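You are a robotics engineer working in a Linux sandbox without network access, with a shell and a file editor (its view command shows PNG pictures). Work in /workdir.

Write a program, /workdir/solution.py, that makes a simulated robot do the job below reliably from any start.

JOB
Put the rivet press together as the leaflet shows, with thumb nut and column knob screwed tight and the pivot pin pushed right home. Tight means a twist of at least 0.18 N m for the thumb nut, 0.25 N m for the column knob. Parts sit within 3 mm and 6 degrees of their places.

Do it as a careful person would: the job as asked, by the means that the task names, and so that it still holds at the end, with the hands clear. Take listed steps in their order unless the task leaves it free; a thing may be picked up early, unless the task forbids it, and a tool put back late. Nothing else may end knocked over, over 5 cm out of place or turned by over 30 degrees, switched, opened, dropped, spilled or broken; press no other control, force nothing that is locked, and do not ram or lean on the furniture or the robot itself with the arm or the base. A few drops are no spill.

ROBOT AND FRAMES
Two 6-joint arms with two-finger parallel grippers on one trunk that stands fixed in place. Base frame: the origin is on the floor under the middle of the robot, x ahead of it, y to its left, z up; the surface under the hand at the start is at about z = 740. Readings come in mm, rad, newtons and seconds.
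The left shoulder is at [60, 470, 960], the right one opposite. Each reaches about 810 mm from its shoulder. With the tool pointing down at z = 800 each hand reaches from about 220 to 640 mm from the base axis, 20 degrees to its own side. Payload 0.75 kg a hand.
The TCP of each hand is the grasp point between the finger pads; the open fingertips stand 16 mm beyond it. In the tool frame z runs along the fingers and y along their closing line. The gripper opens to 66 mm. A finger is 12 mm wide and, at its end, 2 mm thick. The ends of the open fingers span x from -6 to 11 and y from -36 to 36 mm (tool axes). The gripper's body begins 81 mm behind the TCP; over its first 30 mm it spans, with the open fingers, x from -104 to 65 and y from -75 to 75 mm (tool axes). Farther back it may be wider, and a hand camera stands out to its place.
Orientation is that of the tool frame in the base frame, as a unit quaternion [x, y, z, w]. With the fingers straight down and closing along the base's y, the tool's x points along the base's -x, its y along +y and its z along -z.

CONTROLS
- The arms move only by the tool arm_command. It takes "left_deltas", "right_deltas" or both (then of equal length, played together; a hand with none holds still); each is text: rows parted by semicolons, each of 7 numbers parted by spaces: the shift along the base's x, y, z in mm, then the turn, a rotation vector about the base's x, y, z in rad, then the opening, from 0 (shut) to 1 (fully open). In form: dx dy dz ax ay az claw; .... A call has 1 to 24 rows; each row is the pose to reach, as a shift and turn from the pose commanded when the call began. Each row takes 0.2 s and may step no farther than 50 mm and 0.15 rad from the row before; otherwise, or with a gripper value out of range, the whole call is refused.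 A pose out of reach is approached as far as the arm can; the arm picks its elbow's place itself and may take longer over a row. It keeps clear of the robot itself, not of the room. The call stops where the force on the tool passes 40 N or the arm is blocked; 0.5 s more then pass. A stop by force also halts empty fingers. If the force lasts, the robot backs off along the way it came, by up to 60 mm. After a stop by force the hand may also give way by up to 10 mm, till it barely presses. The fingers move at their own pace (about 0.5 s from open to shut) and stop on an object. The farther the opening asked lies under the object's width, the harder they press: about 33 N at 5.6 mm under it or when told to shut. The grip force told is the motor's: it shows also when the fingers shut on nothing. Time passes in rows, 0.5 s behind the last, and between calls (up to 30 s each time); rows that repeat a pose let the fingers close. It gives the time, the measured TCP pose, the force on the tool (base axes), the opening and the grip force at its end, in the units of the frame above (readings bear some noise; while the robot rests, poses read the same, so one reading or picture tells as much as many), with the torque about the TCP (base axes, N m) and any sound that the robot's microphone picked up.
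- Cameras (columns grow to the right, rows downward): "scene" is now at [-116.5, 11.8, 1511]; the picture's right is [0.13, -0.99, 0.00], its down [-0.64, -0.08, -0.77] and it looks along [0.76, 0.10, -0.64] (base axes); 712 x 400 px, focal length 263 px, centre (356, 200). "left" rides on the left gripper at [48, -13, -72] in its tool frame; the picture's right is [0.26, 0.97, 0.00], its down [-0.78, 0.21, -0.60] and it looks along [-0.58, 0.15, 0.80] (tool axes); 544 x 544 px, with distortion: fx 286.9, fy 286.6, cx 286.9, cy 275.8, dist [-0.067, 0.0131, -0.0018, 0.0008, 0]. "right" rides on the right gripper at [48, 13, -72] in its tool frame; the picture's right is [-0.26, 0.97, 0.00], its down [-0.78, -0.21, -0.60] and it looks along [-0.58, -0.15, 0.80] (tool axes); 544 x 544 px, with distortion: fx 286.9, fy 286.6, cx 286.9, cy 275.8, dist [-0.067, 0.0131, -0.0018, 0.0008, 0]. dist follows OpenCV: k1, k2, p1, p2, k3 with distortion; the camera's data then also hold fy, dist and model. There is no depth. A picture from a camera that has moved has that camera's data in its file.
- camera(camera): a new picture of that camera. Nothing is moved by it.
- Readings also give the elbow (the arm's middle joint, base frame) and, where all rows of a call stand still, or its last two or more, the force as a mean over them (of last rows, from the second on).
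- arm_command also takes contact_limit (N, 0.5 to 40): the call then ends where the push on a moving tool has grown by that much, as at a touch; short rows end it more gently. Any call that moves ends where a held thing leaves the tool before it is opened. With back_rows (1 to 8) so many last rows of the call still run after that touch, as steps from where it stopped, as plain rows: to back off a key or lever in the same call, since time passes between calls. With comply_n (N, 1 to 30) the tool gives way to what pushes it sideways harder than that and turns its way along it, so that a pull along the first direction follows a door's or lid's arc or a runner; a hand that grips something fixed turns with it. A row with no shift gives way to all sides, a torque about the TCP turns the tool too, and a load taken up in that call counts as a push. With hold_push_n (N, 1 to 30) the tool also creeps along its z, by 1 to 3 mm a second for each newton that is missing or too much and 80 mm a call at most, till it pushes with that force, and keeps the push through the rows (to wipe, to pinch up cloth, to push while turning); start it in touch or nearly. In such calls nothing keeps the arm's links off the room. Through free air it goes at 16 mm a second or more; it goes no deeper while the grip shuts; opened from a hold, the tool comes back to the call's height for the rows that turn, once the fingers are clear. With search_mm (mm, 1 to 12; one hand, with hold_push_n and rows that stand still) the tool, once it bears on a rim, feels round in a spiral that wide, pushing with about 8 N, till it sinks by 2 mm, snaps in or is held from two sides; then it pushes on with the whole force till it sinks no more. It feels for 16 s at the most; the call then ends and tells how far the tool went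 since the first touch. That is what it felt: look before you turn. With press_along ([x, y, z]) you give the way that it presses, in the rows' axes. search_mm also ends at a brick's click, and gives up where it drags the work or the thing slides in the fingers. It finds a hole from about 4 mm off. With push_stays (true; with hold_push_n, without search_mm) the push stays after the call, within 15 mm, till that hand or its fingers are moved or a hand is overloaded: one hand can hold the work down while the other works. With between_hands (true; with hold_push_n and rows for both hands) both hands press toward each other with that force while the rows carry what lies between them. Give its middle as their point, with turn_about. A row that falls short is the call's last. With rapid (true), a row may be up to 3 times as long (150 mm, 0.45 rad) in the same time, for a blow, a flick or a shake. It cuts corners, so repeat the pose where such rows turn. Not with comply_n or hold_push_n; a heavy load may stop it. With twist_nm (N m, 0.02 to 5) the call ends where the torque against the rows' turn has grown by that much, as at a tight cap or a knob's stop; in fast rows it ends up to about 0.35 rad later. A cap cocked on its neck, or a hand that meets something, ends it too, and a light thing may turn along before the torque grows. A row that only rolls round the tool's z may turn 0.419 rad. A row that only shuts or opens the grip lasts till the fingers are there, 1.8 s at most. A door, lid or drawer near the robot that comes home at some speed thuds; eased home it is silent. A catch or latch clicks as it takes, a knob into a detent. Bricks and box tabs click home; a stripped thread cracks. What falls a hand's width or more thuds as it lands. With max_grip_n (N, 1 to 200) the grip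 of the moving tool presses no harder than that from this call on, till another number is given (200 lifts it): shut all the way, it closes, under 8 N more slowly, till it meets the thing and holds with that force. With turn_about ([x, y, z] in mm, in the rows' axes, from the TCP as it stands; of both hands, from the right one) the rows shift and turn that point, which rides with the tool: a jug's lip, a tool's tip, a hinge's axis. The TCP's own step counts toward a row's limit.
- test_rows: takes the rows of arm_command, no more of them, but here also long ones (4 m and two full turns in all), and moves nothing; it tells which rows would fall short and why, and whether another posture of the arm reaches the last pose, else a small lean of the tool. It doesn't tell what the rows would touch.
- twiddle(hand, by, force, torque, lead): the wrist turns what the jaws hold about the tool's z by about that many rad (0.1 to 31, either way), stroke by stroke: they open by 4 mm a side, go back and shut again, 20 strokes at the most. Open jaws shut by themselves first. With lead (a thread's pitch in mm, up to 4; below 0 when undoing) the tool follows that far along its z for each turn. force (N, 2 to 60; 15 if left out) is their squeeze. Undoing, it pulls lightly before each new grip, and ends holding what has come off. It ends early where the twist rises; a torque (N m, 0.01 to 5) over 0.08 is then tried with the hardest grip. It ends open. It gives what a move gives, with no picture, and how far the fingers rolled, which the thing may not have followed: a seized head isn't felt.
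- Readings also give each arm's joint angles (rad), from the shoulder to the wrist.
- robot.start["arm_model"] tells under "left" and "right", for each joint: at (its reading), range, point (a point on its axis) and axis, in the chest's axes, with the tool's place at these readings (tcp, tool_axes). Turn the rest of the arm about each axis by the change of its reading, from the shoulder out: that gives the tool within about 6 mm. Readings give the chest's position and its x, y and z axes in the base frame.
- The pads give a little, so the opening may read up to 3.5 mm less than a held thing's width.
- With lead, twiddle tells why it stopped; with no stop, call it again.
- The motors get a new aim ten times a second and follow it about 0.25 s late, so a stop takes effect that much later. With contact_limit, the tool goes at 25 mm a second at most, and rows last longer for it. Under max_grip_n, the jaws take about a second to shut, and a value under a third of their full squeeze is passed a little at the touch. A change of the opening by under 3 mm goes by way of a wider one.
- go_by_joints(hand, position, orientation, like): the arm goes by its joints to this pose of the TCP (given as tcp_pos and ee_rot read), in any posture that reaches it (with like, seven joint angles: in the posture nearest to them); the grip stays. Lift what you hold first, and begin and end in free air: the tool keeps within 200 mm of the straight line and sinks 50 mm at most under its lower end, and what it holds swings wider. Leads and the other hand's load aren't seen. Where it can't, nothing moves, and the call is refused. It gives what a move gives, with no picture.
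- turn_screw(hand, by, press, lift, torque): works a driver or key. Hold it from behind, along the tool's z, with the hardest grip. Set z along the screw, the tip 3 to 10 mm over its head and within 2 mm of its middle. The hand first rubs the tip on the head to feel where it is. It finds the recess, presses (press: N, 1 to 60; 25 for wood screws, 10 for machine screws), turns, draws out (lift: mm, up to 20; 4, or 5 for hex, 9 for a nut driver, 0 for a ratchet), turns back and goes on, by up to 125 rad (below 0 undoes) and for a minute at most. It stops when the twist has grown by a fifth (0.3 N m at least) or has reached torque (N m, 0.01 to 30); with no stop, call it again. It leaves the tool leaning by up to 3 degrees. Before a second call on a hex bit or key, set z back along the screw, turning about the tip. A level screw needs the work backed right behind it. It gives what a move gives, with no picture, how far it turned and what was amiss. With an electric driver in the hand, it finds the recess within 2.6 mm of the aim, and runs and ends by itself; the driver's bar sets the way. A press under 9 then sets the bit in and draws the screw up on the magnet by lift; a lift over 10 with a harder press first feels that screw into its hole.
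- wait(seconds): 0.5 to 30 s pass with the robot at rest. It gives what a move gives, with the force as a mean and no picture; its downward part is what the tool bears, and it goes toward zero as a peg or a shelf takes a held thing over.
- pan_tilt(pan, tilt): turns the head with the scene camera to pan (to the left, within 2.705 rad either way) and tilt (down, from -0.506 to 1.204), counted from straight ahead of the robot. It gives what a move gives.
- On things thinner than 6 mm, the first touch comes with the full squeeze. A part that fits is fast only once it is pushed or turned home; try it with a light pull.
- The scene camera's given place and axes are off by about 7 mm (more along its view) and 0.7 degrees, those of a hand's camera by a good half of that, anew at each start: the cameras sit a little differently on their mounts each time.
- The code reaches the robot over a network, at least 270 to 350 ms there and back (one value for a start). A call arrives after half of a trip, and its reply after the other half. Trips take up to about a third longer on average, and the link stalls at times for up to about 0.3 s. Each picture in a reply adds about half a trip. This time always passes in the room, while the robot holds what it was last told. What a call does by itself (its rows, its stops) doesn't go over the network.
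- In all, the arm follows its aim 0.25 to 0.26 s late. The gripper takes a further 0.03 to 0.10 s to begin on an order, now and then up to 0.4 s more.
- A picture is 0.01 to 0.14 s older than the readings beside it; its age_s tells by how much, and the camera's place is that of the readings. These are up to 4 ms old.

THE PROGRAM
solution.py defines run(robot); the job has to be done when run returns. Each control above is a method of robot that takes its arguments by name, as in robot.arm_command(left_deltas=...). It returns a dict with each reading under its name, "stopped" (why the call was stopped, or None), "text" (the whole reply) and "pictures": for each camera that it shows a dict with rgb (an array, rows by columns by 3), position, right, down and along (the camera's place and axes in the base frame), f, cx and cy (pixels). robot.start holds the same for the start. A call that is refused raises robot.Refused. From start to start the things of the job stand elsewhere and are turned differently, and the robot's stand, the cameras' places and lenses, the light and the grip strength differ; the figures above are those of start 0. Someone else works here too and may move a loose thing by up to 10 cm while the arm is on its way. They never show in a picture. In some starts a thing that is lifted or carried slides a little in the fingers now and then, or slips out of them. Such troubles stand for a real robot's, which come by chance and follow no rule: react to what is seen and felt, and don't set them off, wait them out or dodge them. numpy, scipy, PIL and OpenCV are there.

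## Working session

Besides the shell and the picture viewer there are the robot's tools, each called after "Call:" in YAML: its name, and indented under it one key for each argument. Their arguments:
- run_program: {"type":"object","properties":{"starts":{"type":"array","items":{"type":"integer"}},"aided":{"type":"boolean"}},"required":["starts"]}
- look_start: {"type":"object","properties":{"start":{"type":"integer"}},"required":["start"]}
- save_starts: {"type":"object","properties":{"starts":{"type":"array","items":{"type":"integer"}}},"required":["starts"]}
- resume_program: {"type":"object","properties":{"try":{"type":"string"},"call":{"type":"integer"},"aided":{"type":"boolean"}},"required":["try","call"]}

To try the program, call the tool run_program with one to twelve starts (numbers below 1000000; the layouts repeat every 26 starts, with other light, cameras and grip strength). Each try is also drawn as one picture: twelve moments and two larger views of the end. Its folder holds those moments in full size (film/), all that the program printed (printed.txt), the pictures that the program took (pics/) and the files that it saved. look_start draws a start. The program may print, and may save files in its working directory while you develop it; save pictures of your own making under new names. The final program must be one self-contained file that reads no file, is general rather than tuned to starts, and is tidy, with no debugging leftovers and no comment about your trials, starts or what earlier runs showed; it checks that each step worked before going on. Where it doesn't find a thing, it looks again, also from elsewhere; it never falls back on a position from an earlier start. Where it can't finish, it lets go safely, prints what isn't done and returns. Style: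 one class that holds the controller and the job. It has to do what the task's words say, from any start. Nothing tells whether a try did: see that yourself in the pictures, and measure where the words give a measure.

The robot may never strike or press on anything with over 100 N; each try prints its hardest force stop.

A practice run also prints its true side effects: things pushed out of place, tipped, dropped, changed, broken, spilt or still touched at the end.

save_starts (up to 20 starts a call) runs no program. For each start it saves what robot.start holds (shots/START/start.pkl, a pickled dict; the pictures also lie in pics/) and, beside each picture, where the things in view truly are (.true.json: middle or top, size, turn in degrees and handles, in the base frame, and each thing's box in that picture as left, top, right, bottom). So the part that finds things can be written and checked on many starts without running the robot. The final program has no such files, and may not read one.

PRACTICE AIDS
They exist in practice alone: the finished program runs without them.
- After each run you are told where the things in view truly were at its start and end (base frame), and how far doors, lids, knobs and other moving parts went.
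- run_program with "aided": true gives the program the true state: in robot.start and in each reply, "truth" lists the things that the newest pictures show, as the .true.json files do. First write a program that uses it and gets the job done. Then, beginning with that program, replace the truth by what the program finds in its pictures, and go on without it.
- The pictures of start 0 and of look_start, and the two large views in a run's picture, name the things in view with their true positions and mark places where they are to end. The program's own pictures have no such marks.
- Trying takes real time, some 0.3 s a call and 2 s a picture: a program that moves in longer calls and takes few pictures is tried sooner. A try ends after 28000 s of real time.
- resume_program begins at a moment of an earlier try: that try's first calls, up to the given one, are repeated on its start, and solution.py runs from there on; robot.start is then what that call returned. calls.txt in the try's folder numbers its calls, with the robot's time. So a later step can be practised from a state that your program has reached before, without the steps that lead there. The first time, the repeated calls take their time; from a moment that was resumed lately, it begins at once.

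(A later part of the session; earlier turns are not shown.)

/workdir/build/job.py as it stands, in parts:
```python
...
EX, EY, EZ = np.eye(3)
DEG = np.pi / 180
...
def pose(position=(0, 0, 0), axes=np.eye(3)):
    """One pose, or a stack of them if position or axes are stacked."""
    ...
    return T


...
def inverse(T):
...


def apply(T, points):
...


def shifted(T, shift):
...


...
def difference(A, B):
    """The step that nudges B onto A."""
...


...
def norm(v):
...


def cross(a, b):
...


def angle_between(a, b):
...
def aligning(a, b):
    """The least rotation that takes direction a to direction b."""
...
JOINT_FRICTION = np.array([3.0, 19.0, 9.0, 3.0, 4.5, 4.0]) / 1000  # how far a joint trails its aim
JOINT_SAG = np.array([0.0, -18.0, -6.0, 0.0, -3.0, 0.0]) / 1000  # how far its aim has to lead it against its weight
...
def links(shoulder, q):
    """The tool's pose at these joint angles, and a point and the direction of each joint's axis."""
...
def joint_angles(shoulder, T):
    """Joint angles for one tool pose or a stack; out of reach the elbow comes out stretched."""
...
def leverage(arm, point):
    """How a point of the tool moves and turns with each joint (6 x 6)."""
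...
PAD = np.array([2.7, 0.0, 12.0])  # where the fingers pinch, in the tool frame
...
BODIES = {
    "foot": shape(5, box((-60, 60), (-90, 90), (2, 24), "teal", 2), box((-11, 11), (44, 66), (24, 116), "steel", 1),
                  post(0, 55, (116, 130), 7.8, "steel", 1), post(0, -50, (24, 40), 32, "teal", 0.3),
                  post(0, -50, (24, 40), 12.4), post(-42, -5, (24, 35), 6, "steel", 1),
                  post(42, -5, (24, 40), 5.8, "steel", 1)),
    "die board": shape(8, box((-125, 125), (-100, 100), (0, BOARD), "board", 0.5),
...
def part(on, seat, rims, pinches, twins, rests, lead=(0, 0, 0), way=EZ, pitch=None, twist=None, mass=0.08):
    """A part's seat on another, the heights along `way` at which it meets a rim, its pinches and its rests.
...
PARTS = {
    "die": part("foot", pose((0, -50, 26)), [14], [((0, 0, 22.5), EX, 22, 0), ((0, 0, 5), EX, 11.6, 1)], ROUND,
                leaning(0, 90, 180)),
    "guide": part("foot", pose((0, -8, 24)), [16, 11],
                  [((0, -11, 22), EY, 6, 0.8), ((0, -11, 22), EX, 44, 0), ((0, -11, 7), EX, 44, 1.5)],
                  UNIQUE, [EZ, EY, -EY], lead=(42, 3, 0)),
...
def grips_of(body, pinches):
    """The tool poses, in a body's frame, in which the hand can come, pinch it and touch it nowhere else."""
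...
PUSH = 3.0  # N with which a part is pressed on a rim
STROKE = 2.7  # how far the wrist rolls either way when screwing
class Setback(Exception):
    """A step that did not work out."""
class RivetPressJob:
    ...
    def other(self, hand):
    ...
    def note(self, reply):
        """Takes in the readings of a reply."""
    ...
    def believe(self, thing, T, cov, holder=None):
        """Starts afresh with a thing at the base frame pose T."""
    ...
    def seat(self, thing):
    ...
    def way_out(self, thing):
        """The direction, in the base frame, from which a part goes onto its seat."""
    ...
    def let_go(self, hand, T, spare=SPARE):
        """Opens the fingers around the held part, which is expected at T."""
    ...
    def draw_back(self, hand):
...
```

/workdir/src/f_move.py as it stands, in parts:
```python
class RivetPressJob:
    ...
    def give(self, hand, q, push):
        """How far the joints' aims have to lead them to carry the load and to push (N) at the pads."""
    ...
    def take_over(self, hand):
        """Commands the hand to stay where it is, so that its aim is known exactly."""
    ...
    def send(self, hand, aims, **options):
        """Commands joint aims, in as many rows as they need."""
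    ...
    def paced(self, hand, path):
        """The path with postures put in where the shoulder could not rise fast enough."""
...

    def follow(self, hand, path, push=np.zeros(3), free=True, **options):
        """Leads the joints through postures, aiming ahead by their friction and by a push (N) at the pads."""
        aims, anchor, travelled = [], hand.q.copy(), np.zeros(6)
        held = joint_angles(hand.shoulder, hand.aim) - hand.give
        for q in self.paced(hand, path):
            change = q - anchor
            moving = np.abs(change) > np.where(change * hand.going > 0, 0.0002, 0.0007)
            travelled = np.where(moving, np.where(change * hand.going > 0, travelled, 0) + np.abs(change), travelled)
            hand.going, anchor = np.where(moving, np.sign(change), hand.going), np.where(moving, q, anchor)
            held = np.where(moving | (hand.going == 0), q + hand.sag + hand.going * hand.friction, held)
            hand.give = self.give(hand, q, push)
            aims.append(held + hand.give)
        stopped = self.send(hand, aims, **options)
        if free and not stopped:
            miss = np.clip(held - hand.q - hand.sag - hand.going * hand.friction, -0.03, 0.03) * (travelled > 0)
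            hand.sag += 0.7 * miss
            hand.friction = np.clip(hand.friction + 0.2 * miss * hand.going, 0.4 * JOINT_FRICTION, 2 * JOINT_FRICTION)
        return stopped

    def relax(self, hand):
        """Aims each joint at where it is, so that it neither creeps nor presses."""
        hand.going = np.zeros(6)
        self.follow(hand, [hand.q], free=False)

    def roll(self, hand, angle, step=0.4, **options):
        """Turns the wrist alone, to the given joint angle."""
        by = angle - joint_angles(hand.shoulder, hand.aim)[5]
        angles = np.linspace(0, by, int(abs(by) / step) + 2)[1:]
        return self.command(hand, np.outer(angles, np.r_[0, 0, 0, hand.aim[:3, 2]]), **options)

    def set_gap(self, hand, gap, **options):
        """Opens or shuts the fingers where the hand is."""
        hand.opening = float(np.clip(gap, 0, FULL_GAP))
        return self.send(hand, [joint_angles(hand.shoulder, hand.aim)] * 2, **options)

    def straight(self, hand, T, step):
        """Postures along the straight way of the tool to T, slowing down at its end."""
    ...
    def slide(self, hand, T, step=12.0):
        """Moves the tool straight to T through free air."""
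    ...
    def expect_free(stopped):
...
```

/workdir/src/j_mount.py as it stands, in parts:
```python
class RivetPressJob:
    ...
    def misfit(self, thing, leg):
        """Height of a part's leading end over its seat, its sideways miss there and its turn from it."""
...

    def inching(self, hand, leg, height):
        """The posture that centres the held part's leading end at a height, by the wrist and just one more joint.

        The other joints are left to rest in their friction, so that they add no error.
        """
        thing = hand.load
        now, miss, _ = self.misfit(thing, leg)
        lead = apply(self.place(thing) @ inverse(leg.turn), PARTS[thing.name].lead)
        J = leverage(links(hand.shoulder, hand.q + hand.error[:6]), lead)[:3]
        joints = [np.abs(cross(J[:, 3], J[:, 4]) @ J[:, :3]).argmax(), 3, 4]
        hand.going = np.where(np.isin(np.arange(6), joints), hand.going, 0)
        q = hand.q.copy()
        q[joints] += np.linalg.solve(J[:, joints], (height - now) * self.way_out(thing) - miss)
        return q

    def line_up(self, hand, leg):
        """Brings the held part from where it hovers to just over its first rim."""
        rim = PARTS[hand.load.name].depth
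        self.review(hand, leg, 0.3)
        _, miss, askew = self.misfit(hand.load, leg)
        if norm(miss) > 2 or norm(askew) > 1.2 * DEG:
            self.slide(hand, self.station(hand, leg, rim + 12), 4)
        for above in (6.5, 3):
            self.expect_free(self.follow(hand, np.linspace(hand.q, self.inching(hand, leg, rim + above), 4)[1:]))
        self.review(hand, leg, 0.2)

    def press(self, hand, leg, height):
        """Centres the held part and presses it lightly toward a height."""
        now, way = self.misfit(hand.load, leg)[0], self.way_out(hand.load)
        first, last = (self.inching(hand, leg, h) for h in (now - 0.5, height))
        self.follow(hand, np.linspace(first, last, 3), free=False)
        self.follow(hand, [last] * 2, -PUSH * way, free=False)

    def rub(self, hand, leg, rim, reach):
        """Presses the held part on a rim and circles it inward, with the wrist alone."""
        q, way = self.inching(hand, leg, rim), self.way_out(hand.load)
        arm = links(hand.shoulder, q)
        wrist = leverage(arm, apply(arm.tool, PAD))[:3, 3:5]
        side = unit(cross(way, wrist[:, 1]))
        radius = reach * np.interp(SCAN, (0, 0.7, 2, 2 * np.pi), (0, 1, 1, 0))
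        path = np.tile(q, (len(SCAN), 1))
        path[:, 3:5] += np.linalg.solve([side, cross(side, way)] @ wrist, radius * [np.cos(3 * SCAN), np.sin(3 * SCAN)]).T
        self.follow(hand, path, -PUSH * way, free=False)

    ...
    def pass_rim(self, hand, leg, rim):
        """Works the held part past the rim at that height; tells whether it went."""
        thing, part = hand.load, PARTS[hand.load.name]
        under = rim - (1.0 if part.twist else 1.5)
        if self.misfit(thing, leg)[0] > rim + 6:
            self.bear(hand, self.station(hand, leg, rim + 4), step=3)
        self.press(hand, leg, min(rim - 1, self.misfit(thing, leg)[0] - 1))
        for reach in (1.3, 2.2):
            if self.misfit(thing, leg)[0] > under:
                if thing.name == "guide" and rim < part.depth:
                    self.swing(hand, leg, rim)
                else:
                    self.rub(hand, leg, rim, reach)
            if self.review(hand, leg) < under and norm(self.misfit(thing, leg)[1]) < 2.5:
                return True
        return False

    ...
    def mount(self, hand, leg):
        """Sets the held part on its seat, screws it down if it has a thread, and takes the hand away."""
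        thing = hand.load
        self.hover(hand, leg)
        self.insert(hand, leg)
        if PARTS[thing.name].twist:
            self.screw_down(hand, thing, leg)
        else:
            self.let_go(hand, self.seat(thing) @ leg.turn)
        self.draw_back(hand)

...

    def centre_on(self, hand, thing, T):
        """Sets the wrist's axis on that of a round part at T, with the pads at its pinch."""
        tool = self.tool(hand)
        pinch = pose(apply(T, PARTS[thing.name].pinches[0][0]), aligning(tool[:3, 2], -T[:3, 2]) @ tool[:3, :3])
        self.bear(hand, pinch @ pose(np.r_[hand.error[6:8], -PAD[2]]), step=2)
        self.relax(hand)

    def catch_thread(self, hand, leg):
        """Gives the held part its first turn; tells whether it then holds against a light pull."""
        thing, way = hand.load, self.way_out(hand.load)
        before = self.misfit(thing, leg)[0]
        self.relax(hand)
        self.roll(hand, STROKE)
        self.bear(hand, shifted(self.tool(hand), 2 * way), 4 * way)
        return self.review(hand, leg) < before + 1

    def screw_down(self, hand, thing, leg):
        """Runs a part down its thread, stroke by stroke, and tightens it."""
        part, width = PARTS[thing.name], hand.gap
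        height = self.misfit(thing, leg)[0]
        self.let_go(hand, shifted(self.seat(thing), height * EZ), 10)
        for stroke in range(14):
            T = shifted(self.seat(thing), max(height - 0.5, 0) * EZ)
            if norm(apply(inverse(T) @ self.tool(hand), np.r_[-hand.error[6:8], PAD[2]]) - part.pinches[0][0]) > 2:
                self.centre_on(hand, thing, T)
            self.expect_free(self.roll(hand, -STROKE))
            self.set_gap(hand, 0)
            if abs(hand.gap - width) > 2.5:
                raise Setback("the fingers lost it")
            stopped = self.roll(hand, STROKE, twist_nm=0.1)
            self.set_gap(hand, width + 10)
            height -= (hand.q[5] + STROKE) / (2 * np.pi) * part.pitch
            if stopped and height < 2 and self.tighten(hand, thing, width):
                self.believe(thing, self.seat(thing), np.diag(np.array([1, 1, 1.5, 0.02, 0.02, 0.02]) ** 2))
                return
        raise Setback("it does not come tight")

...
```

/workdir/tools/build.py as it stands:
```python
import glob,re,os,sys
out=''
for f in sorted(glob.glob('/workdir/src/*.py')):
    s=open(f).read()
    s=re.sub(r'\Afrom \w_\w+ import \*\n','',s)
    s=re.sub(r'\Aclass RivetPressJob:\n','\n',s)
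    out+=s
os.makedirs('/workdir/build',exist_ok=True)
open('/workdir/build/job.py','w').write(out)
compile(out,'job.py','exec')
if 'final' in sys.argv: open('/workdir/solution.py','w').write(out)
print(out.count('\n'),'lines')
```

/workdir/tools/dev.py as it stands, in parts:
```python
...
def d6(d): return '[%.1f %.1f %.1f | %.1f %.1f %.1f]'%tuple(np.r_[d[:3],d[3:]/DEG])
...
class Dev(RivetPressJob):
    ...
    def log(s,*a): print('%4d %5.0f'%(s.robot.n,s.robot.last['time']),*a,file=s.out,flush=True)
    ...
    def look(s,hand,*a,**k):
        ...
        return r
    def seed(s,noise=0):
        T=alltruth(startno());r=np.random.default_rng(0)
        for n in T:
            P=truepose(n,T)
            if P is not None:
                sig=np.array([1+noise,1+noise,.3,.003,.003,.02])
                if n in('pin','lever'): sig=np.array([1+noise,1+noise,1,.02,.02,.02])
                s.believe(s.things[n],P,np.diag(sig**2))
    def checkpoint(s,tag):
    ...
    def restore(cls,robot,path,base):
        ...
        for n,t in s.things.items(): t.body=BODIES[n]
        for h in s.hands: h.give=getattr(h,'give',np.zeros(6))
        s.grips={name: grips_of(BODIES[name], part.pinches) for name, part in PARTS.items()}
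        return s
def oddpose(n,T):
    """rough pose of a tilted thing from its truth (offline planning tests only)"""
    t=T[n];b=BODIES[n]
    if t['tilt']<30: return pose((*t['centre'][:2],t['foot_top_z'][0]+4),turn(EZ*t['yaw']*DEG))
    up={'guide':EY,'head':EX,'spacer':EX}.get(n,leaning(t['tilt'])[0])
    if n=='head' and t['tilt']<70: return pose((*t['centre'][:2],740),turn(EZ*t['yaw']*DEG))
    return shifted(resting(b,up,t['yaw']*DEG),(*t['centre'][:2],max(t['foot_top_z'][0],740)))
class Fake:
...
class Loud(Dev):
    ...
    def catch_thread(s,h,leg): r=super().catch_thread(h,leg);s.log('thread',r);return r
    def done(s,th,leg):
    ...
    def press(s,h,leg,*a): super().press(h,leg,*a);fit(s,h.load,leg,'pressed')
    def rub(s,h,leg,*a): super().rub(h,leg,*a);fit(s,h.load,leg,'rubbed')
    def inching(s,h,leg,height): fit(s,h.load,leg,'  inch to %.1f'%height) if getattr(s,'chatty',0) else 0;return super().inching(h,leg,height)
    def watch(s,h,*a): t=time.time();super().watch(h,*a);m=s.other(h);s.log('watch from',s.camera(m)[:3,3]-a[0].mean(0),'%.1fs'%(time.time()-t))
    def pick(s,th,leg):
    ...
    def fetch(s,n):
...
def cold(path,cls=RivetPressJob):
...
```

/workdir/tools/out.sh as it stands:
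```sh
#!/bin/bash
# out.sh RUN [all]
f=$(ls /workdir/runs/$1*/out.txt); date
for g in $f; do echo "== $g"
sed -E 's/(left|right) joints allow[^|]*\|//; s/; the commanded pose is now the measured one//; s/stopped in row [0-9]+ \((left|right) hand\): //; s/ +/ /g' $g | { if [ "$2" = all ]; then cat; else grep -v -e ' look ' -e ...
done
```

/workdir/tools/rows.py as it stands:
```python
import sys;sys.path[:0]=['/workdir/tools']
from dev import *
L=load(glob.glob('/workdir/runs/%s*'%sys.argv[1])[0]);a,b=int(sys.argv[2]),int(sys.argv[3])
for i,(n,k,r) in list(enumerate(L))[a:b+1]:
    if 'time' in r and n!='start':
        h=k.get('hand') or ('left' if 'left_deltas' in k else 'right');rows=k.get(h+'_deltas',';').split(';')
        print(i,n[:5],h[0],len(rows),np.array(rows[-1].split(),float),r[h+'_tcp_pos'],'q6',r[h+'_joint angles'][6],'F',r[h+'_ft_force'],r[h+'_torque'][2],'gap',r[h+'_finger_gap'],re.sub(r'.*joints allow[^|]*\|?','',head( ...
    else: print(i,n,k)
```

```bash
cd /workdir && python3 tools/rows.py 036 14 63 | cut -c1-200
```

```text
14 arm_c l 1 [ 0.9 -0.9 13.3 -0.  -0.   0.   0. ] [442.0, 47.6, 906.6] q6 2.717 F [-3.5, 4.5, -2.5] -0.02 gap 36.7 
15 arm_c l 14 [ 0.   0.   0.   0.4  0.  -5.4  0. ] [441.2, 46.8, 905.8] q6 -2.693 F [-3.8, 5.3, -8.9] 0.05 gap 36.7 
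16 arm_c l 2 [ 0.2 -2.1  9.2 -0.  -0.   0.   0. ] [441.2, 46.7, 905.8] q6 -2.697 F [-6.7, 8.0, -14.8] 0.05 gap 36.7 
17 camera {'camera': 'left'}
18 camera {'camera': 'right'}
19 arm_c l 1 [ -1.1   1.  -10.1   0.    0.   -0.    0. ] [441.2, 46.8, 905.9] q6 -2.697 F [-2.4, 2.9, -8.0] 0.0 gap 36.7 
20 arm_c l 2 [ 0.   0.  -0.  -0.  -0.   0.   0.7] [442.7, 45.4, 909.1] q6 -2.697 F [2.9, -3.2, 0.9] 0.03 gap 46.2 
21 arm_c l 4 [ 1.9  2.1  6.1 -0.  -0.  -0.   0.7] [443.7, 45.4, 906.5] q6 -2.697 F [6.6, -8.0, 0.9] 0.02 gap 46.2 
22 arm_c l 1 [ 0.5 -3.2 -6.3  0.  -0.   0.   0.7] [445.3, 44.3, 906.7] q6 -2.697 F [4.1, -3.6, 1.0] 0.01 gap 46.2 
23 arm_c l 14 [-0.  -0.  -0.  -0.4  0.1  5.4  0.7] [446.2, 43.6, 907.9] q6 2.686 F [5.1, -4.2, 0.5] 0.03 gap 46.2 
24 arm_c l 2 [ 0. -0.  0. -0. -0. -0.  0.] [443.4, 41.7, 907.7] q6 2.697 F [4.5, -6.5, 0.8] -0.02 gap 35.7 
25 arm_c l 14 [ 0.   0.   0.   0.4 -0.1 -5.4  0. ] [438.4, 42.8, 907.5] q6 1.682 F [1.0, -0.8, 1.5] -0.03 gap 35.7  stopped in row 4 (left hand): the torque grew by the amount asked; the commanded pos
26 go_by l 2 [] [438.4, 42.7, 907.4] q6 1.688 F [-2.6, 1.1, -0.5] -0.06 gap 35.7 
27 arm_c l 2 [ 0.   0.   0.  -0.   0.  -0.   0.7] [439.2, 41.5, 907.6] q6 1.688 F [1.5, -1.6, -0.4] 0.0 gap 46.9 
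28 arm_c l 7 [  4.1   8.4 -16.5   0.    0.    0.    0.7] [443.3, 46.4, 906.7] q6 1.679 F [2.0, -1.4, 1.4] 0.03 gap 46.9 
29 arm_c l 1 [ 0.8 -4.8 15.7 -0.  -0.  -0.   0.7] [444.2, 46.2, 906.1] q6 1.679 F [-1.3, 1.8, -1.0] -0.01 gap 46.9 
30 arm_c l 3 [-0.  -0.  -0.  -0.1  0.   1.   0.7] [443.9, 45.0, 906.6] q6 2.691 F [0.5, -1.9, 0.3] 0.01 gap 46.9 
31 arm_c l 2 [ 0.  0.  0. -0. -0.  0.  0.] [443.2, 44.1, 906.5] q6 2.698 F [-1.7, 1.5, 1.1] -0.02 gap 35.5 
32 arm_c l 14 [ 0.   0.   0.   0.4 -0.  -5.4  0. ] [444.5, 46.0, 905.5] q6 -2.684 F [2.2, -3.2, 0.9] 0.04 gap 35.5 
33 arm_c l 2 [ 0.  -0.   0.  -0.  -0.  -0.   0.7] [444.7, 45.9, 905.9] q6 -2.693 F [-0.3, 0.8, -0.2] 0.02 gap 46.9 
34 arm_c l 5 [ -1.    0.4 -12.    0.    0.    0.    0.7] [444.8, 44.7, 904.2] q6 -2.695 F [2.2, -2.8, 0.7] -0.01 gap 46.9 
35 arm_c l 1 [ 2.6 -2.2  9.6 -0.  -0.  -0.   0.7] [445.3, 44.2, 903.9] q6 -2.695 F [1.0, -1.5, -0.4] 0.01 gap 46.9 
36 arm_c l 14 [-0.  -0.  -0.  -0.4  0.1  5.4  0.7] [446.1, 44.2, 904.3] q6 2.69 F [-2.2, 1.7, -0.7] -0.01 gap 46.9 
37 arm_c l 2 [ 0.  0.  0. -0.  0.  0.  0.] [443.4, 42.6, 905.0] q6 2.697 F [-0.4, -0.6, -0.8] -0.06 gap 35.3 
38 arm_c l 14 [ 0.   0.   0.   0.4 -0.1 -5.4  0. ] [438.7, 41.4, 904.8] q6 1.829 F [3.8, -5.3, 8.0] 0.01 gap 34.7  stopped in row 3 (left hand): the torque grew by the amount asked; the commanded pose
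39 go_by l 2 [] [438.6, 41.3, 904.9] q6 1.829 F [1.1, -1.3, 1.2] -0.04 gap 34.7 
40 arm_c l 2 [ 0.  -0.   0.  -0.   0.   0.   0.7] [439.5, 40.3, 904.9] q6 1.831 F [2.9, -3.1, 0.4] 0.02 gap 46.8 
41 arm_c l 8 [  5.8   7.5 -10.2   0.    0.    0.    0.7] [445.2, 44.9, 908.5] q6 1.822 F [1.1, -1.8, 1.9] 0.01 gap 46.8 
42 arm_c l 1 [ 0.6 -3.9 14.  -0.  -0.  -0.   0.7] [445.9, 44.3, 908.0] q6 1.822 F [-2.8, 3.7, -2.0] -0.04 gap 47.0 
43 arm_c l 3 [-0.  -0.  -0.  -0.1  0.   0.9  0.7] [446.5, 43.6, 908.5] q6 2.691 F [0.7, -1.6, -0.5] -0.01 gap 46.7 
44 arm_c l 2 [ 0.  0.  0.  0. -0. -0.  0.] [443.8, 41.2, 908.3] q6 2.702 F [3.9, -6.8, 3.0] 0.01 gap 34.6 
45 arm_c l 14 [ 0.   0.   0.   0.4 -0.1 -5.4  0. ] [431.8, 28.4, 908.5] q6 1.819 F [3.9, -4.9, 1.4] 0.03 gap 0.1  stopped in row 3 (left hand): the held thing left the tool; the commanded pose is now 
46 go_by l 2 [] [432.9, 27.1, 910.0] q6 1.82 F [1.8, -2.2, -0.2] 0.01 gap 0.1 
47 arm_c l 2 [-0.   0.   0.   0.   0.  -0.   0.7] [432.9, 27.0, 910.3] q6 1.82 F [0.6, -1.0, -0.6] 0.03 gap 47.0 
48 arm_c l 18 [ 10.9  22.7 -19.2   0.1   0.    0.    0.7] [443.2, 46.5, 903.9] q6 1.792 F [1.9, -1.6, 1.1] 0.03 gap 47.0 
49 arm_c l 1 [ 0.8 -4.7 14.3 -0.  -0.  -0.   0.7] [443.4, 46.5, 904.4] q6 1.792 F [-2.7, 2.9, -2.3] 0.02 gap 47.0 
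50 arm_c l 3 [-0.  -0.  -0.  -0.1  0.   0.9  0.7] [445.2, 44.4, 907.8] q6 2.684 F [-3.8, 4.9, -1.3] -0.01 gap 47.0 
51 arm_c l 2 [ 0. -0.  0. -0. -0.  0.  0.] [443.5, 43.1, 908.1] q6 2.693 F [-6.3, 6.4, -2.8] -0.03 gap 35.6 
52 arm_c l 14 [ 0.   0.   0.   0.4 -0.  -5.4  0. ] [446.1, 45.7, 907.2] q6 -2.691 F [0.8, -0.1, 0.5] 0.06 gap 35.6 
53 arm_c l 2 [ 0.  -0.  -0.  -0.   0.   0.   0.7] [445.6, 45.9, 907.4] q6 -2.697 F [-2.5, 1.7, -1.4] -0.04 gap 46.6 
54 arm_c l 6 [ -3.4   2.3 -15.4   0.    0.    0.    0.7] [442.3, 46.8, 901.8] q6 -2.693 F [-4.6, 5.2, -0.5] -0.01 gap 46.6 
55 arm_c l 1 [ 2.6 -2.1 13.3 -0.  -0.   0.   0.7] [443.5, 45.9, 902.0] q6 -2.693 F [1.6, -2.0, -0.3] 0.0 gap 46.6 
56 arm_c l 14 [-0.  -0.  -0.  -0.4  0.   5.4  0.7] [443.5, 44.8, 905.1] q6 2.69 F [-2.7, 3.3, -1.3] -0.01 gap 46.6 
57 arm_c l 2 [ 0. -0.  0. -0. -0.  0.  0.] [443.3, 44.5, 905.6] q6 2.697 F [1.9, -2.3, 1.1] -0.01 gap 36.1 
58 arm_c l 14 [ 0.   0.   0.   0.4 -0.  -5.4  0. ] [444.9, 46.0, 904.9] q6 -2.684 F [2.6, -2.4, 0.7] 0.03 gap 36.1 
59 arm_c l 2 [ 0.   0.   0.  -0.  -0.   0.   0.7] [444.4, 46.2, 905.1] q6 -2.698 F [-1.0, 1.6, -0.5] 0.02 gap 46.9 
60 arm_c l 6 [-0.9 -0.6 -9.5  0.   0.   0.   0.7] [444.8, 45.1, 907.7] q6 -2.698 F [1.8, -0.3, 0.7] 0.01 gap 46.9 
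61 arm_c l 1 [ 3.2 -0.9 15.5 -0.  -0.  -0.   0.7] [445.5, 44.3, 905.4] q6 -2.698 F [6.0, -6.9, 0.5] 0.03 gap 46.9 
62 arm_c l 14 [-0.  -0.  -0.  -0.5  0.1  5.4  0.7] [446.5, 43.7, 906.7] q6 2.69 F [5.5, -6.3, 0.3] 0.02 gap 46.9 
63 arm_c l 2 [ 0. -0. -0.  0.  0.  0.  0.] [445.7, 41.7, 909.8] q6 2.698 F [2.3, -1.0, 0.7] -0.04 gap 0.2 
```

```bash
cd /workdir && python3 - <<'E'
s=open('src/f_move.py').read()
a=s.index('    def follow(self');b=s.index('    def roll(self')
s=s[:a]+'''    def follow(self, hand, path, push=np.zeros(3), free=True, **options):
        """Leads the joints through postures, aiming ahead by their friction and by a push (N) at the pads.

        A joint that has no way to go is aimed at the middle of its friction, where it neither creeps nor presses.
        """
        aims, anchor, travelled = [], hand.q.copy(), np.zeros(6)
        idle = np.abs(np.subtract(path, hand.q)).max(0) <= 0.0007
        held = np.where(idle & (hand.going != 0), hand.q + hand.sag, joint_angles(hand.shoulder, hand.aim) - hand.give)
        hand.going = hand.going * ~idle
        for q in self.paced(hand, path):
            change = q - anchor
            moving = np.abs(change) > np.where(change * hand.going > 0, 0.0002, 0.0007)
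            travelled = np.where(moving, np.where(change * hand.going > 0, travelled, 0) + np.abs(change), travelled)
            hand.going, anchor = np.where(moving, np.sign(change), hand.going), np.where(moving, q, anchor)
            held = np.where(moving, q + hand.sag + hand.going * hand.friction, held)
            hand.give = self.give(hand, q, push)
            aims.append(held + hand.give)
        stopped = self.send(hand, aims, **options)
        if free and not stopped:
            miss = np.clip(held - hand.q - hand.sag - hand.going * hand.friction, -0.03, 0.03) * (travelled > 0)
            hand.sag += 0.7 * miss
            hand.friction = np.clip(hand.friction + 0.2 * miss * hand.going, 0.4 * JOINT_FRICTION, 2 * JOINT_FRICTION)
        return stopped

    def relax(self, hand):
        self.follow(hand, [hand.q], free=False)

    def inching(self, hand, point, shift):
        """The posture that shifts a point of the tool by a few mm with the wrist and just one more joint."""
        J = leverage(links(hand.shoulder, hand.q + hand.error[:6]), point)[:3]
        joints = [np.abs(cross(J[:, 3], J[:, 4]) @ J[:, :3]).argmax(), 3, 4]
        q = hand.q.copy()
        q[joints] += np.linalg.solve(J[:, joints], shift)
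        return q

'''+s[b:]
open('src/f_move.py','w').write(s)
s=open('src/j_mount.py').read()
a=s.index('    def inching(self');b=s.index('    def line_up(self')
s=s[:a]+'''    def centred(self, hand, leg, height):
        """A posture close by that has the held part's leading end on its line, at a height over its seat."""
        thing = hand.load
        now, miss, _ = self.misfit(thing, leg)
        lead = apply(self.place(thing) @ inverse(leg.turn), PARTS[thing.name].lead)
        return self.inching(hand, lead, (height - now) * self.way_out(thing) - miss)

'''+s[b:]
s=s.replace("self.inching(hand, leg, rim + above)","self.centred(hand, leg, rim + above)")
a=s.index('    def press(self');b=s.index('        arm = links(hand.shoulder, q)\n        wrist =')
s=s[:a]+'''    def press(self, hand, leg, rim):
        """Centres the held part and presses it lightly on a rim."""
        now, way = self.misfit(hand.load, leg)[0], self.way_out(hand.load)
        first, last = (self.centred(hand, leg, height) for height in (now - 0.5, min(now, rim) - 1))
        self.follow(hand, [first, *np.linspace(first, last, 4)], -PUSH * way / 2, free=False)

    def rub(self, hand, leg, rim, reach):
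        """Presses the held part on a rim and circles it inward, with the wrist alone."""
        q, way = self.centred(hand, leg, min(self.misfit(hand.load, leg)[0], rim) - 1), self.way_out(hand.load)
'''+s[b:]
s=s.replace("self.press(hand, leg, min(rim - 1, self.misfit(thing, leg)[0] - 1))","self.press(hand, leg, rim)")
a=s.index('    def centre_on(self');b=s.index('    def catch_thread(self')
s=s[:a]+'''    def centre_on(self, hand, thing):
        """Sets the open hand's roll axis on that of a round part, with the pads at its pinch."""
        axis, grip = -thing.T[:3, 2], np.r_[-hand.error[6:8], PAD[2]]
        pinch = apply(thing.T, PARTS[thing.name].pinches[0][0])
        for _ in range(3):
            tool = self.tool(hand)
            off = pinch - apply(tool, grip)
            if norm(off[:2]) < 1.3 and abs(off[2]) < 2.2:
                return
            T = pose(pinch, aligning(tool[:3, 2], axis) @ tool[:3, :3]) @ pose(-grip)
            if norm(off) > 8:
                for place in (tool, T):
                    self.slide(hand, shifted(place, -25 * axis), 6)
            if norm(off) > 8 or angle_between(tool[:3, 2], axis) > 3 * DEG:
                self.slide(hand, T, 3)
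            else:
                self.follow(hand, [self.inching(hand, pinch, off * (1, 1, abs(off[2]) > 1.5))] * 2)
            self.relax(hand)

'''+s[b:]
a=s.index('    def screw_down(self')
s=s[:a]+'''    def stroke(self, hand, thing, start, end, step, twist):
        """Grips a part on its thread, rolls the wrist and lets go; tells whether the twist grew by that much."""
        width = PARTS[thing.name].pinches[0][2]
        self.expect_free(self.roll(hand, start))
        self.centre_on(hand, thing)
        self.set_gap(hand, 0)
        stopped = self.roll(hand, end, step, twist_nm=twist) if abs(hand.gap - width) < 3.5 else None
        held = abs(hand.gap - width) < 3.5
        self.set_gap(hand, width + 10)
        if held:
            thing.T = shifted(thing.T, -EZ * (hand.q[5] - start) / (2 * np.pi) * PARTS[thing.name].pitch)
        else:
            self.look(hand)
        return held and "torque" in (stopped or "")

    def screw_down(self, hand, thing):
        """Runs a part down its thread, stroke by stroke, and then tightens it slowly, well over what is asked."""
        for _ in range(22):
            if (self.stroke(hand, thing, -STROKE, STROKE, 0.4, 0.1) and thing.T[2, 3] < self.seat(thing)[2, 3] + 2
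                    and self.stroke(hand, thing, 0, 1.4, 0.06, 1.5 * PARTS[thing.name].twist)):
                return
        raise Setback("it does not come tight")
'''
s=s.replace('''        if PARTS[thing.name].twist:
            self.screw_down(hand, thing, leg)
''','''        if PARTS[thing.name].twist:
            self.let_go(hand, shifted(self.seat(thing), self.misfit(thing, leg)[0] * EZ), 10)
            self.screw_down(hand, thing)
''')
open('src/j_mount.py','w').write(s)
s=open('tools/dev.py').read()
a=s.index("    def inching(s,h");b=s.index("    def watch(s,h")
s=s[:a]+"""    def stroke(s,h,th,*a):
        r=super().stroke(h,th,*a);s.log('stroke',a[:2],r,'q6 %.1f h %.1f'%(h.q[5],th.T[2,3]-s.seat(th)[2,3]),'off',s.offs,'true',s.robot.truth[th.name]['foot_top_z'][0] if th.name in s.robot.truth else '');return r
    def centre_on(s,h,th):
        f=lambda:apply(s.tool(h),np.r_[-h.error[6:8],PAD[2]])-apply(th.T,PARTS[th.name].pinches[0][0])
        a=f();n=s.robot.n;super().centre_on(h,th);s.offs='%s %d %s'%(a,s.robot.n-n,f())
"""+s[b:]
open('tools/dev.py','w').write(s)
E
python3 tools/build.py
cat > solution.py <<'E'
import sys;sys.path[:0]=['/workdir/tools']
from dev import *
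def run(robot):
    j=Loud.restore(robot,'/workdir/runs/036_start10/cp_fail.pkl',307)
    try:
        th=j.things['knob'];leg=j.leg;h=leg.hand
        j.set_gap(h,47);th.T=shifted(j.seat(th),4*EZ);j.look(h);j.look(j.other(h))
        j.screw_down(h,th);j.draw_back(h);j.done(th,leg)
        for n in('spring','ram','lever','pin'):
            leg=j.fetch(n);j.mount(leg.hand,leg);j.done(j.things[n],leg)
    except Exception: j.log(traceback.format_exc());j.checkpoint("fail")
E
```

```text
1536 lines
```

Call:
resume_program:
  try: "036_start10"
  call: 307
  aided: true

```text
start 10: the program ran to its end; ended at 786 s after 59 calls; force stops 0; side effects: none; picture: runs/037_start10/film.png
truly, at the start (base frame, mm): press foot middle [392.0, 72.0, 805.0], turned -117.0 degrees; brass die middle [408.0, 409.0, 754.0], turned 76.0 degrees; edge guide middle [383.0, 278.0, 756.0], turned -150.0 degrees; column spacer middle [467.0, 459.0, 781.0], turned -45.0 degrees; press head middle [607.0, 81.0, 784.0], turned -12.0 degrees; return spring middle [543.0, -99.0, 762.0], turned 127.0 degrees; press ram middle [496.0, -362.0, 785.0], turned -4.0 degrees; press lever middle [543.0, -245.0, 785.0], turned -90.0 degrees; pivot pin middle [478.0, -159.0, 765.0], turned 156.0 degrees; thumb nut middle [512.0, 250.0, 767.0], turned 138.0 degrees; column knob middle [569.0, 365.0, 764.0], turned 52.0 degrees; die board middle [554.0, 352.0, 750.0], turned -91.0 degrees; ram board middle [543.0, -170.0, 759.0], turned -90.0 degrees; leaflet middle [802.0, 151.0, 873.0], turned -89.0 degrees
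truly, at the end (base frame, mm): press foot middle [393.0, 72.0, 805.0], turned -118.0 degrees; brass die middle [348.0, 96.0, 780.0], turned 33.0 degrees; edge guide middle [386.0, 76.0, 780.0], turned -117.0 degrees; column spacer middle [442.0, 47.0, 796.0], turned -28.0 degrees; press head middle [394.0, 72.0, 871.0], turned -118.0 degrees; return spring middle [543.0, -99.0, 762.0], turned 127.0 degrees; press ram middle [496.0, -362.0, 785.0], turned -4.0 degrees; press lever middle [543.0, -245.0, 785.0], turned -90.0 degrees; pivot pin middle [478.0, -159.0, 765.0], turned 156.0 degrees; thumb nut middle [369.0, 37.0, 790.0], turned -17.0 degrees; column knob middle [441.0, 47.0, 877.0], turned 77.0 degrees; ram board middle [543.0, -170.0, 759.0], turned -90.0 degrees; die board middle [554.0, 352.0, 750.0], turned -91.0 degrees; leaflet middle [802.0, 151.0, 873.0], turned -89.0 degrees
```

```bash
cd /workdir && tools/out.sh 037
```

```text
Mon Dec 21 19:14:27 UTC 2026
== /workdir/runs/037_start10/out.txt
 17 702 stroke (-2.7, 2.7) False q6 -3.1 h 5.9 off [-1.3 -2.3 -3.1] 10 [ -8.8 10.9 -26.1] true 865.0
 29 725 stroke (-2.7, 2.7) False q6 2.7 h 4.8 off [-11.7 9.9 -22.2] 8 [-1.7 0.8 -0.9] true 864.0
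 41 751 stroke (-2.7, 2.7) False q6 2.7 h 3.8 off [ -3.8 0.4 -10.7] 8 [-1.7 -0. -7.5] true 863.0
 57 783 STOP the torque grew by the amount asked
 58 784 stroke (-2.7, 2.7) True q6 -1.8 h 3.6 off [ -3.9 0.9 -14.5] 12 [ 4. -3.8 -0.2] true 862.0
 59 786 Traceback (most recent call last):
 File "solution.py", line 8, in run
 j.screw_down(h,th);j.draw_back(h);j.done(th,leg)
 ~~~~~~~~~~~~^^^^^^
 File "/workdir/build/job.py", line 1533, in screw_down
 if (self.stroke(hand, thing, -STROKE, STROKE, 0.4, 0.1) and thing.T[2, 3] < self.seat(thing)[2, 3] + 2
 ~~~~~~~~~~~^^^^^^^^^^^^^^^^^^^^^^^^^^^^^^^^^^^^^^^^
 File "/workdir/tools/dev.py", line 125, in stroke
 r=super().stroke(h,th,*a);s.log('stroke',a[:2],r,'q6 %.1f h %.1f'%(h.q[5],th.T[2,3]-s.seat(th)[2,3]),'off',s.offs,'true',s.robot.truth[th.name]['foot_top_z'][0] if th.name in s.robot.truth else '');return r
 File "/workdir/build/job.py", line 1519, in stroke
 self.centre_on(hand, thing)
 ~~~~~~~~~~~~~~^^^^^^^^^^^^^
 File "/workdir/tools/dev.py", line 128, in centre_on
 a=f();n=s.robot.n;super().centre_on(h,th);s.offs='%s %d %s'%(a,s.robot.n-n,f())
 ~~~~~~~~~~~~~~~~~^^^^^^
 File "/workdir/build/job.py", line 1499, in centre_on
 self.slide(hand, shifted(place, -25 * axis), 6)
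 ~~~~~~~~~~^^^^^^^^^^^^^^^^^^^^^^^^^^^^^^^^^^^^^
 File "/workdir/build/job.py", line 991, in slide
 self.expect_free(self.follow(hand, self.straight(hand, T, step)))
 ~~~~~~~~~~~~~^^^^^^^^^^^^^^^
 File "/workdir/build/job.py", line 986, in straight
 raise Setback("the arm does not reach that far")
job.Setback: the arm does not reach that far

 59 786 CHECKPOINT fail call 366
```

```bash
cd /workdir && python3 tools/rows.py 037 1 59 | cut -c1-150 | sed 's/arm_c l//'; python3 - <<'E'
import sys;sys.path[:0]=['/workdir/tools']
from dev import *
for c in('036*/cp_fail.pkl','037*/cp_fail.pkl'):
    j=cold(c);h=j.hands[0];print(h.q,h.sag*1000,h.friction*1000,h.going)
E
```

```text
1  2 [0.  0.  0.  0.  0.  0.  0.7] [441.7, 45.0, 899.0] q6 3.06 F [5.3, -4.4, 0.3] -0.01 gap 46.4 
2 camera {'camera': 'left'}
3 camera {'camera': 'right'}
4  1 [ 0.   0.   0.   0.  -0.  -0.   0.7] [441.7, 44.9, 899.7] q6 3.06 F [3.2, -3.8, 0.6] -0.02 gap 46.4 
5  2 [ 6.6 -9.8 31.8 -0.1 -0.1 -0.   0.7] [448.5, 34.4, 927.0] q6 3.061 F [2.2, -3.2, -0.9] -0.01 gap 46.4 
6  1 [ 2.  -4.9 -3.5 -0.  -0.  -0.   0.7] [451.0, 28.1, 928.6] q6 3.058 F [5.2, -6.3, 0.2] 0.0 gap 46.4 
7  8 [-4.   4.7  0.2 -0.   0.1  0.4  0.7] [446.7, 31.3, 918.7] q6 3.061 F [4.1, -3.9, -0.5] -0.03 gap 46.4 
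8  8 [ -6.2  20.  -21.8   0.1   0.1   0.    0.7] [439.5, 52.5, 912.8] q6 3.058 F [-5.1, 6.0, -1.5] -0.02 gap 46.4 
9  6 [ -2.5  -2.6 -32.7   0.    0.   -0.    0.7] [438.7, 52.4, 880.5] q6 3.058 F [-5.5, 6.1, -0.6] 0.03 gap 46.4 
10  1 [ -4.6   5.2 -11.2   0.    0.   -0.    0.7] [436.7, 54.2, 874.2] q6 3.06 F [6.1, -5.4, 10.8] -0.03 gap 46.5 
11  6 [-0.7  0.8 36.1 -0.  -0.   0.   0.7] [430.9, 59.4, 881.5] q6 3.061 F [-0.4, 0.4, -2.1] 0.01 gap 46.8 
12  11 [ 2.7 -4.4 10.4  0.  -0.   0.   0.7] [437.9, 53.6, 914.5] q6 3.061 F [-5.7, 7.0, -0.9] 0.0 gap 46.8 
13  8 [ -1.9   1.1 -40.5   0.    0.   -0.    0.7] [436.7, 55.1, 877.9] q6 3.058 F [2.5, -1.2, 2.0] 0.03 gap 46.8 
14  1 [-0.8  2.   9.  -0.   0.  -0.   0.7] [435.2, 56.4, 877.0] q6 3.058 F [2.7, -1.5, -0.3] -0.02 gap 46.8 
15  2 [ 0.  0.  0. -0. -0.  0.  0.] [435.3, 56.9, 876.8] q6 3.06 F [5.3, -3.1, 1.2] -0.02 gap 32.8 
16  2 [0.  0.  0.  0.  0.  0.  0.7] [434.5, 56.4, 876.9] q6 3.06 F [4.1, -3.6, 0.4] 0.0 gap 47.7 
17 camera {'camera': 'left'}
18  1 [ 0.   0.   0.   0.   0.  -0.4  0.7] [432.9, 55.6, 881.3] q6 2.721 F [-2.5, 2.0, -2.2] 0.24 gap 48.0 
19  6 [-3.9  4.1 44.1 -0.  -0.   0.   0.7] [428.5, 61.7, 905.3] q6 2.744 F [-0.2, 0.7, -2.1] -0.04 gap 47.8 
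20  9 [ 12.9 -12.9   0.3  -0.1  -0.1  -0.    0.7] [442.1, 47.2, 923.3] q6 2.726 F [0.6, -0.9, -0.3] -0.01 gap 47.8 
21  8 [-0.3  1.3 -9.7  0.  -0.  -0.   0.7] [441.6, 48.2, 907.8] q6 2.723 F [1.1, -2.3, 0.7] 0.02 gap 47.8 
22  1 [-0.5 -1.4 -4.7  0.   0.   0.   0.7] [441.6, 47.0, 908.8] q6 2.723 F [-4.1, 5.2, -1.2] 0.02 gap 47.8 
23  2 [  3.2  -1.5 -16.4   0.    0.   -0.    0.7] [445.2, 43.6, 901.5] q6 2.723 F [1.2, -0.9, 0.6] -0.02 gap 47.8 
24  1 [-1.2 -0.6 10.1 -0.  -0.  -0.   0.7] [444.3, 44.7, 901.0] q6 2.724 F [3.1, -3.5, 1.0] -0.02 gap 47.8 
25  2 [-0.5  3.1 15.2 -0.  -0.   0.   0.7] [441.6, 47.9, 901.9] q6 2.724 F [-0.7, 1.8, -1.6] 0.01 gap 47.8 
26  1 [ -1.1  -0.8 -11.6   0.    0.   -0.    0.7] [441.7, 47.1, 902.4] q6 2.724 F [-1.9, 0.8, 0.0] -0.05 gap 47.8 
27  2 [ 0. -0.  0. -0.  0. -0.  0.] [442.2, 47.4, 902.5] q6 2.723 F [0.3, -0.6, -0.2] 0.05 gap 36.3 
28  14 [ 0.   0.   0.   0.3  0.2 -5.4  0. ] [441.3, 46.5, 901.2] q6 -2.676 F [0.6, -1.2, 4.1] 0.01 gap 36.3 
29  2 [ 0.  -0.   0.  -0.  -0.   0.   0.7] [441.6, 46.0, 901.0] q6 -2.688 F [3.4, -4.1, 0.5] 0.02 gap 47.7 
30  14 [-0.  -0.  -0.  -0.3 -0.2  5.4  0.7] [439.6, 46.4, 891.4] q6 2.693 F [5.8, -6.6, 1.0] -0.02 gap 47.7 
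31  6 [-1.2  0.9  9.6  0.   0.   0.   0.7] [439.4, 46.4, 912.0] q6 2.704 F [1.4, -0.9, -0.3] -0.01 gap 47.7 
32  5 [ 1.2  1.8 34.7 -0.  -0.  -0.   0.7] [440.7, 47.5, 935.4] q6 2.695 F [6.6, -8.9, 1.6] 0.02 gap 47.7 
33  13 [  1.4  -3.7 -64.6   0.    0.1  -0.    0.7] [442.2, 44.5, 893.4] q6 2.681 F [-1.8, 2.2, -0.3] 0.0 gap 47.7 
34  1 [ 0.3 -2.5 12.8 -0.  -0.  -0.   0.7] [443.5, 43.4, 899.3] q6 2.681 F [-6.1, 6.1, -1.1] 0.01 gap 47.7 
35  2 [-3.3  7.3  7.2  0.   0.   0.   0.7] [442.0, 50.0, 898.6] q6 2.681 F [5.1, -5.2, 0.1] -0.02 gap 47.7 
36  1 [ 0.5 -0.8 -7.1  0.   0.  -0.   0.7] [441.1, 49.8, 897.4] q6 2.681 F [3.8, -4.9, 1.4] 0.04 gap 47.7 
37  2 [ 2.  -5.7 11.  -0.  -0.  -0.   0.7] [442.2, 45.9, 898.1] q6 2.677 F [3.2, -3.4, 0.2] 0.01 gap 47.7 
38  1 [-1.3  1.7 -8.6  0.   0.   0.   0.7] [441.5, 46.0, 894.6] q6 2.677 F [5.2, -4.9, 0.7] -0.01 gap 47.7 
39  2 [ 0. -0.  0. -0. -0.  0.  0.] [442.3, 46.9, 894.5] q6 2.679 F [4.4, -4.2, 1.2] 0.01 gap 36.2 
40  14 [ 0.   0.   0.   0.3  0.3 -5.4  0. ] [441.6, 46.3, 893.6] q6 -2.679 F [-0.4, 1.5, -4.5] 0.04 gap 36.0 
41  2 [ 0.  -0.   0.  -0.  -0.  -0.   0.7] [440.0, 45.9, 893.7] q6 -2.691 F [-0.5, 1.3, -1.2] -0.01 gap 46.9 
42  14 [-0.  -0.  -0.  -0.3 -0.3  5.4  0.7] [439.5, 46.6, 886.5] q6 2.697 F [5.6, -5.8, -0.1] -0.01 gap 46.9 
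43  6 [-1.8  1.5 16.1  0.   0.   0.   0.7] [438.4, 47.0, 907.7] q6 2.704 F [-3.1, 2.5, -1.2] -0.02 gap 46.9 
44  6 [ 2.7  1.8 22.4 -0.  -0.  -0.   0.7] [441.3, 48.1, 924.4] q6 2.691 F [5.3, -6.9, 1.0] 0.01 gap 46.9 
45  10 [  0.9  -6.6 -40.9   0.    0.   -0.    0.7] [444.6, 42.7, 906.7] q6 2.686 F [-0.1, -1.0, 1.4] 0.06 gap 46.9 
46  1 [ 2.7 -1.3 17.1 -0.  -0.   0.   0.7] [445.8, 41.3, 911.3] q6 2.688 F [2.4, -2.3, -0.1] -0.04 gap 46.9 
47  6 [-2.8  2.6 26.2 -0.  -0.   0.   0.7] [443.1, 43.3, 926.3] q6 2.691 F [1.0, -2.2, -0.3] -0.01 gap 46.9 
48  2 [-0.8  6.1 -3.4  0.   0.  -0.   0.7] [441.3, 46.8, 923.2] q6 2.681 F [6.7, -8.4, 0.6] -0.01 gap 46.9 
49  9 [  2.8  -4.9 -21.9  -0.   -0.   -0.    0.7] [445.1, 44.4, 912.9] q6 2.681 F [4.2, -4.9, 1.4] 0.0 gap 46.9 
50  1 [ 1.4 -2.   3.8 -0.  -0.  -0.   0.7] [446.1, 44.1, 912.7] q6 2.681 F [-2.8, 4.2, -1.8] -0.02 gap 46.9 
51  6 [-2.8  2.7 18.4  0.   0.   0.   0.7] [443.6, 46.4, 925.6] q6 2.686 F [-2.8, 3.1, -2.4] -0.06 gap 46.9 
52  2 [-2.1  4.5  5.4  0.   0.  -0.   0.7] [440.6, 47.7, 928.0] q6 2.686 F [6.9, -7.7, 0.6] 0.0 gap 46.9 
53  11 [  2.8  -4.5 -58.    0.    0.   -0.    0.7] [444.2, 44.9, 894.4] q6 2.676 F [-1.6, 2.1, 0.8] -0.02 gap 46.9 
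54  1 [ 2.6 -3.4 16.4 -0.  -0.   0.   0.7] [446.6, 42.3, 900.9] q6 2.676 F [3.5, -2.1, 0.4] 0.02 gap 46.9 
55  2 [ 0.  0.  0. -0.  0. -0.  0.] [444.4, 39.6, 899.7] q6 2.676 F [3.4, -3.5, 2.2] -0.04 gap 35.2 
56  14 [ 0.   0.   0.   0.4  0.2 -5.4  0. ] [438.9, 39.5, 899.7] q6 1.836 F [2.3, -3.1, 4.5] -0.04 gap 35.1  stopped in row 3 (left hand): the 
57 go_by l 2 [] [438.5, 39.1, 900.4] q6 1.836 F [-4.7, 3.3, -16.9] 0.01 gap 34.5 
58  2 [-0.   0.   0.   0.   0.   0.   0.7] [441.5, 38.5, 911.9] q6 1.834 F [-1.5, 1.4, -2.1] 0.0 gap 46.9 
59  3 [-0.  -0.  -0.  -0.  -0.   0.9  0.7] [441.5, 39.2, 909.3] q6 2.698 F [-1.3, 0.8, -0.7] -0.04 gap 46.9 
[-0.9  0.9  0.7  0.1  1.5 -2.7] [ -0.6 -33.6  -9.4  -0.9  -7.4  -2.8] [ 3.1 19.   8.1  3.1  2.8  2.4] [0. 0. 0. 0. 0. 0.]
[-0.9  1.1  0.3  0.1  1.8 -2.7] [  -7.4   37.3 -195.4   37.   116.3    3. ] [ 3.3 15.  18.   1.2  9.   2.3] [0. 0. 0. 0. 0. 0.]
```

```bash
cd /workdir
python3 - <<'E'
s=open('src/f_move.py').read()
s=s.replace('''            miss = np.clip(held - hand.q - hand.sag - hand.going * hand.friction, -0.03, 0.03) * (travelled > 0)
            hand.sag += 0.7 * miss
            hand.friction = np.clip(hand.friction + 0.2 * miss * hand.going, 0.4 * JOINT_FRICTION, 2 * JOINT_FRICTION)
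''','''            miss = (held - hand.q - hand.sag - hand.going * hand.friction) * (travelled > 0)
            if np.abs(miss).max() > 0.04:
                self.take_over(hand)
            else:
                hand.sag = JOINT_SAG + np.clip(hand.sag + 0.7 * miss - JOINT_SAG, -JOINT_FRICTION - 0.002,
                                               JOINT_FRICTION + 0.002)
                hand.friction = np.clip(hand.friction + 0.2 * miss * hand.going, JOINT_FRICTION / 2, 2 * JOINT_FRICTION)
''')
open('src/f_move.py','w').write(s)
s=open('tools/dev.py').read()
s=s.replace("""        s.grips={name: grips_of(BODIES[name], part.pinches) for name, part in PARTS.items()}
        return s
def oddpose""","""        s.grips={name: grips_of(BODIES[name], part.pinches) for name, part in PARTS.items()}
        was=[h.read for h in s.hands]
        if 'left_tcp_pos' in robot.start:
            s.note(robot.start)
            for h,T in zip(s.hands,was):
                d=difference(h.read,T)
                if norm(d[:3])>5 or norm(d[3:])>.03: s.log('REPLAY DIFFERS',h.name,d6(d));s.take_over(h)
        return s
def oddpose""")
s=s.replace("    def seed(s,noise=0):","    def take_over(s,h): s.log('take over',h.name);super().take_over(h)\n    def seed(s,noise=0):")
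open('tools/dev.py','w').write(s)
E
python3 tools/build.py
cat > solution.py <<'E'
import sys;sys.path[:0]=['/workdir/tools']
from dev import *
def run(robot):
    j=Loud.restore(robot,'/workdir/runs/031_start10/cp_head_done.pkl',227)
    try:
        f=j.things['foot'];j.believe(f,shifted(f.T,(740-f.T[2,3])*EZ),np.diag(np.array([1,1,.2,.002,.002,.01])**2))
        for n in('spring','ram','lever','pin'):
            leg=j.fetch(n);j.mount(leg.hand,leg);j.done(j.things[n],leg)
    except Exception: j.log(traceback.format_exc());j.checkpoint("fail")
E
```

```text
1540 lines
```

Call:
resume_program:
  try: "031_start10"
  call: 227
  aided: true

```text
start 10: the program ran to its end; ended at 900 s after 188 calls; force stops 0; side effects: none; picture: runs/038_start10/film.png
truly, at the start (base frame, mm): press foot middle [392.0, 72.0, 805.0], turned -117.0 degrees; brass die middle [408.0, 409.0, 754.0], turned 76.0 degrees; edge guide middle [383.0, 278.0, 756.0], turned -150.0 degrees; column spacer middle [467.0, 459.0, 781.0], turned -45.0 degrees; press head middle [607.0, 81.0, 784.0], turned -12.0 degrees; return spring middle [543.0, -99.0, 762.0], turned 127.0 degrees; press ram middle [496.0, -362.0, 785.0], turned -4.0 degrees; press lever middle [543.0, -245.0, 785.0], turned -90.0 degrees; pivot pin middle [478.0, -159.0, 765.0], turned 156.0 degrees; thumb nut middle [512.0, 250.0, 767.0], turned 138.0 degrees; column knob middle [569.0, 365.0, 764.0], turned 52.0 degrees; die board middle [554.0, 352.0, 750.0], turned -91.0 degrees; ram board middle [543.0, -170.0, 759.0], turned -90.0 degrees; leaflet middle [802.0, 151.0, 873.0], turned -89.0 degrees
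truly, at the end (base frame, mm): press foot middle [392.0, 72.0, 805.0], turned -117.0 degrees; brass die middle [347.0, 95.0, 780.0], turned 34.0 degrees; edge guide middle [385.0, 76.0, 780.0], turned -116.0 degrees; column spacer middle [441.0, 47.0, 796.0], turned -27.0 degrees; press head middle [393.0, 72.0, 870.0], turned -117.0 degrees; return spring middle [346.0, 96.0, 871.0], turned 137.0 degrees; press ram middle [347.0, 95.0, 851.0], turned -100.0 degrees; press lever middle [316.0, 110.0, 923.0], turned -116.0 degrees; pivot pin middle [376.0, 74.0, 901.0], turned 151.0 degrees; thumb nut middle [369.0, 37.0, 790.0], turned -16.0 degrees; column knob middle [569.0, 365.0, 764.0], turned 52.0 degrees; ram board middle [543.0, -169.0, 759.0], turned -90.0 degrees; die board middle [554.0, 352.0, 750.0], turned -91.0 degrees
```

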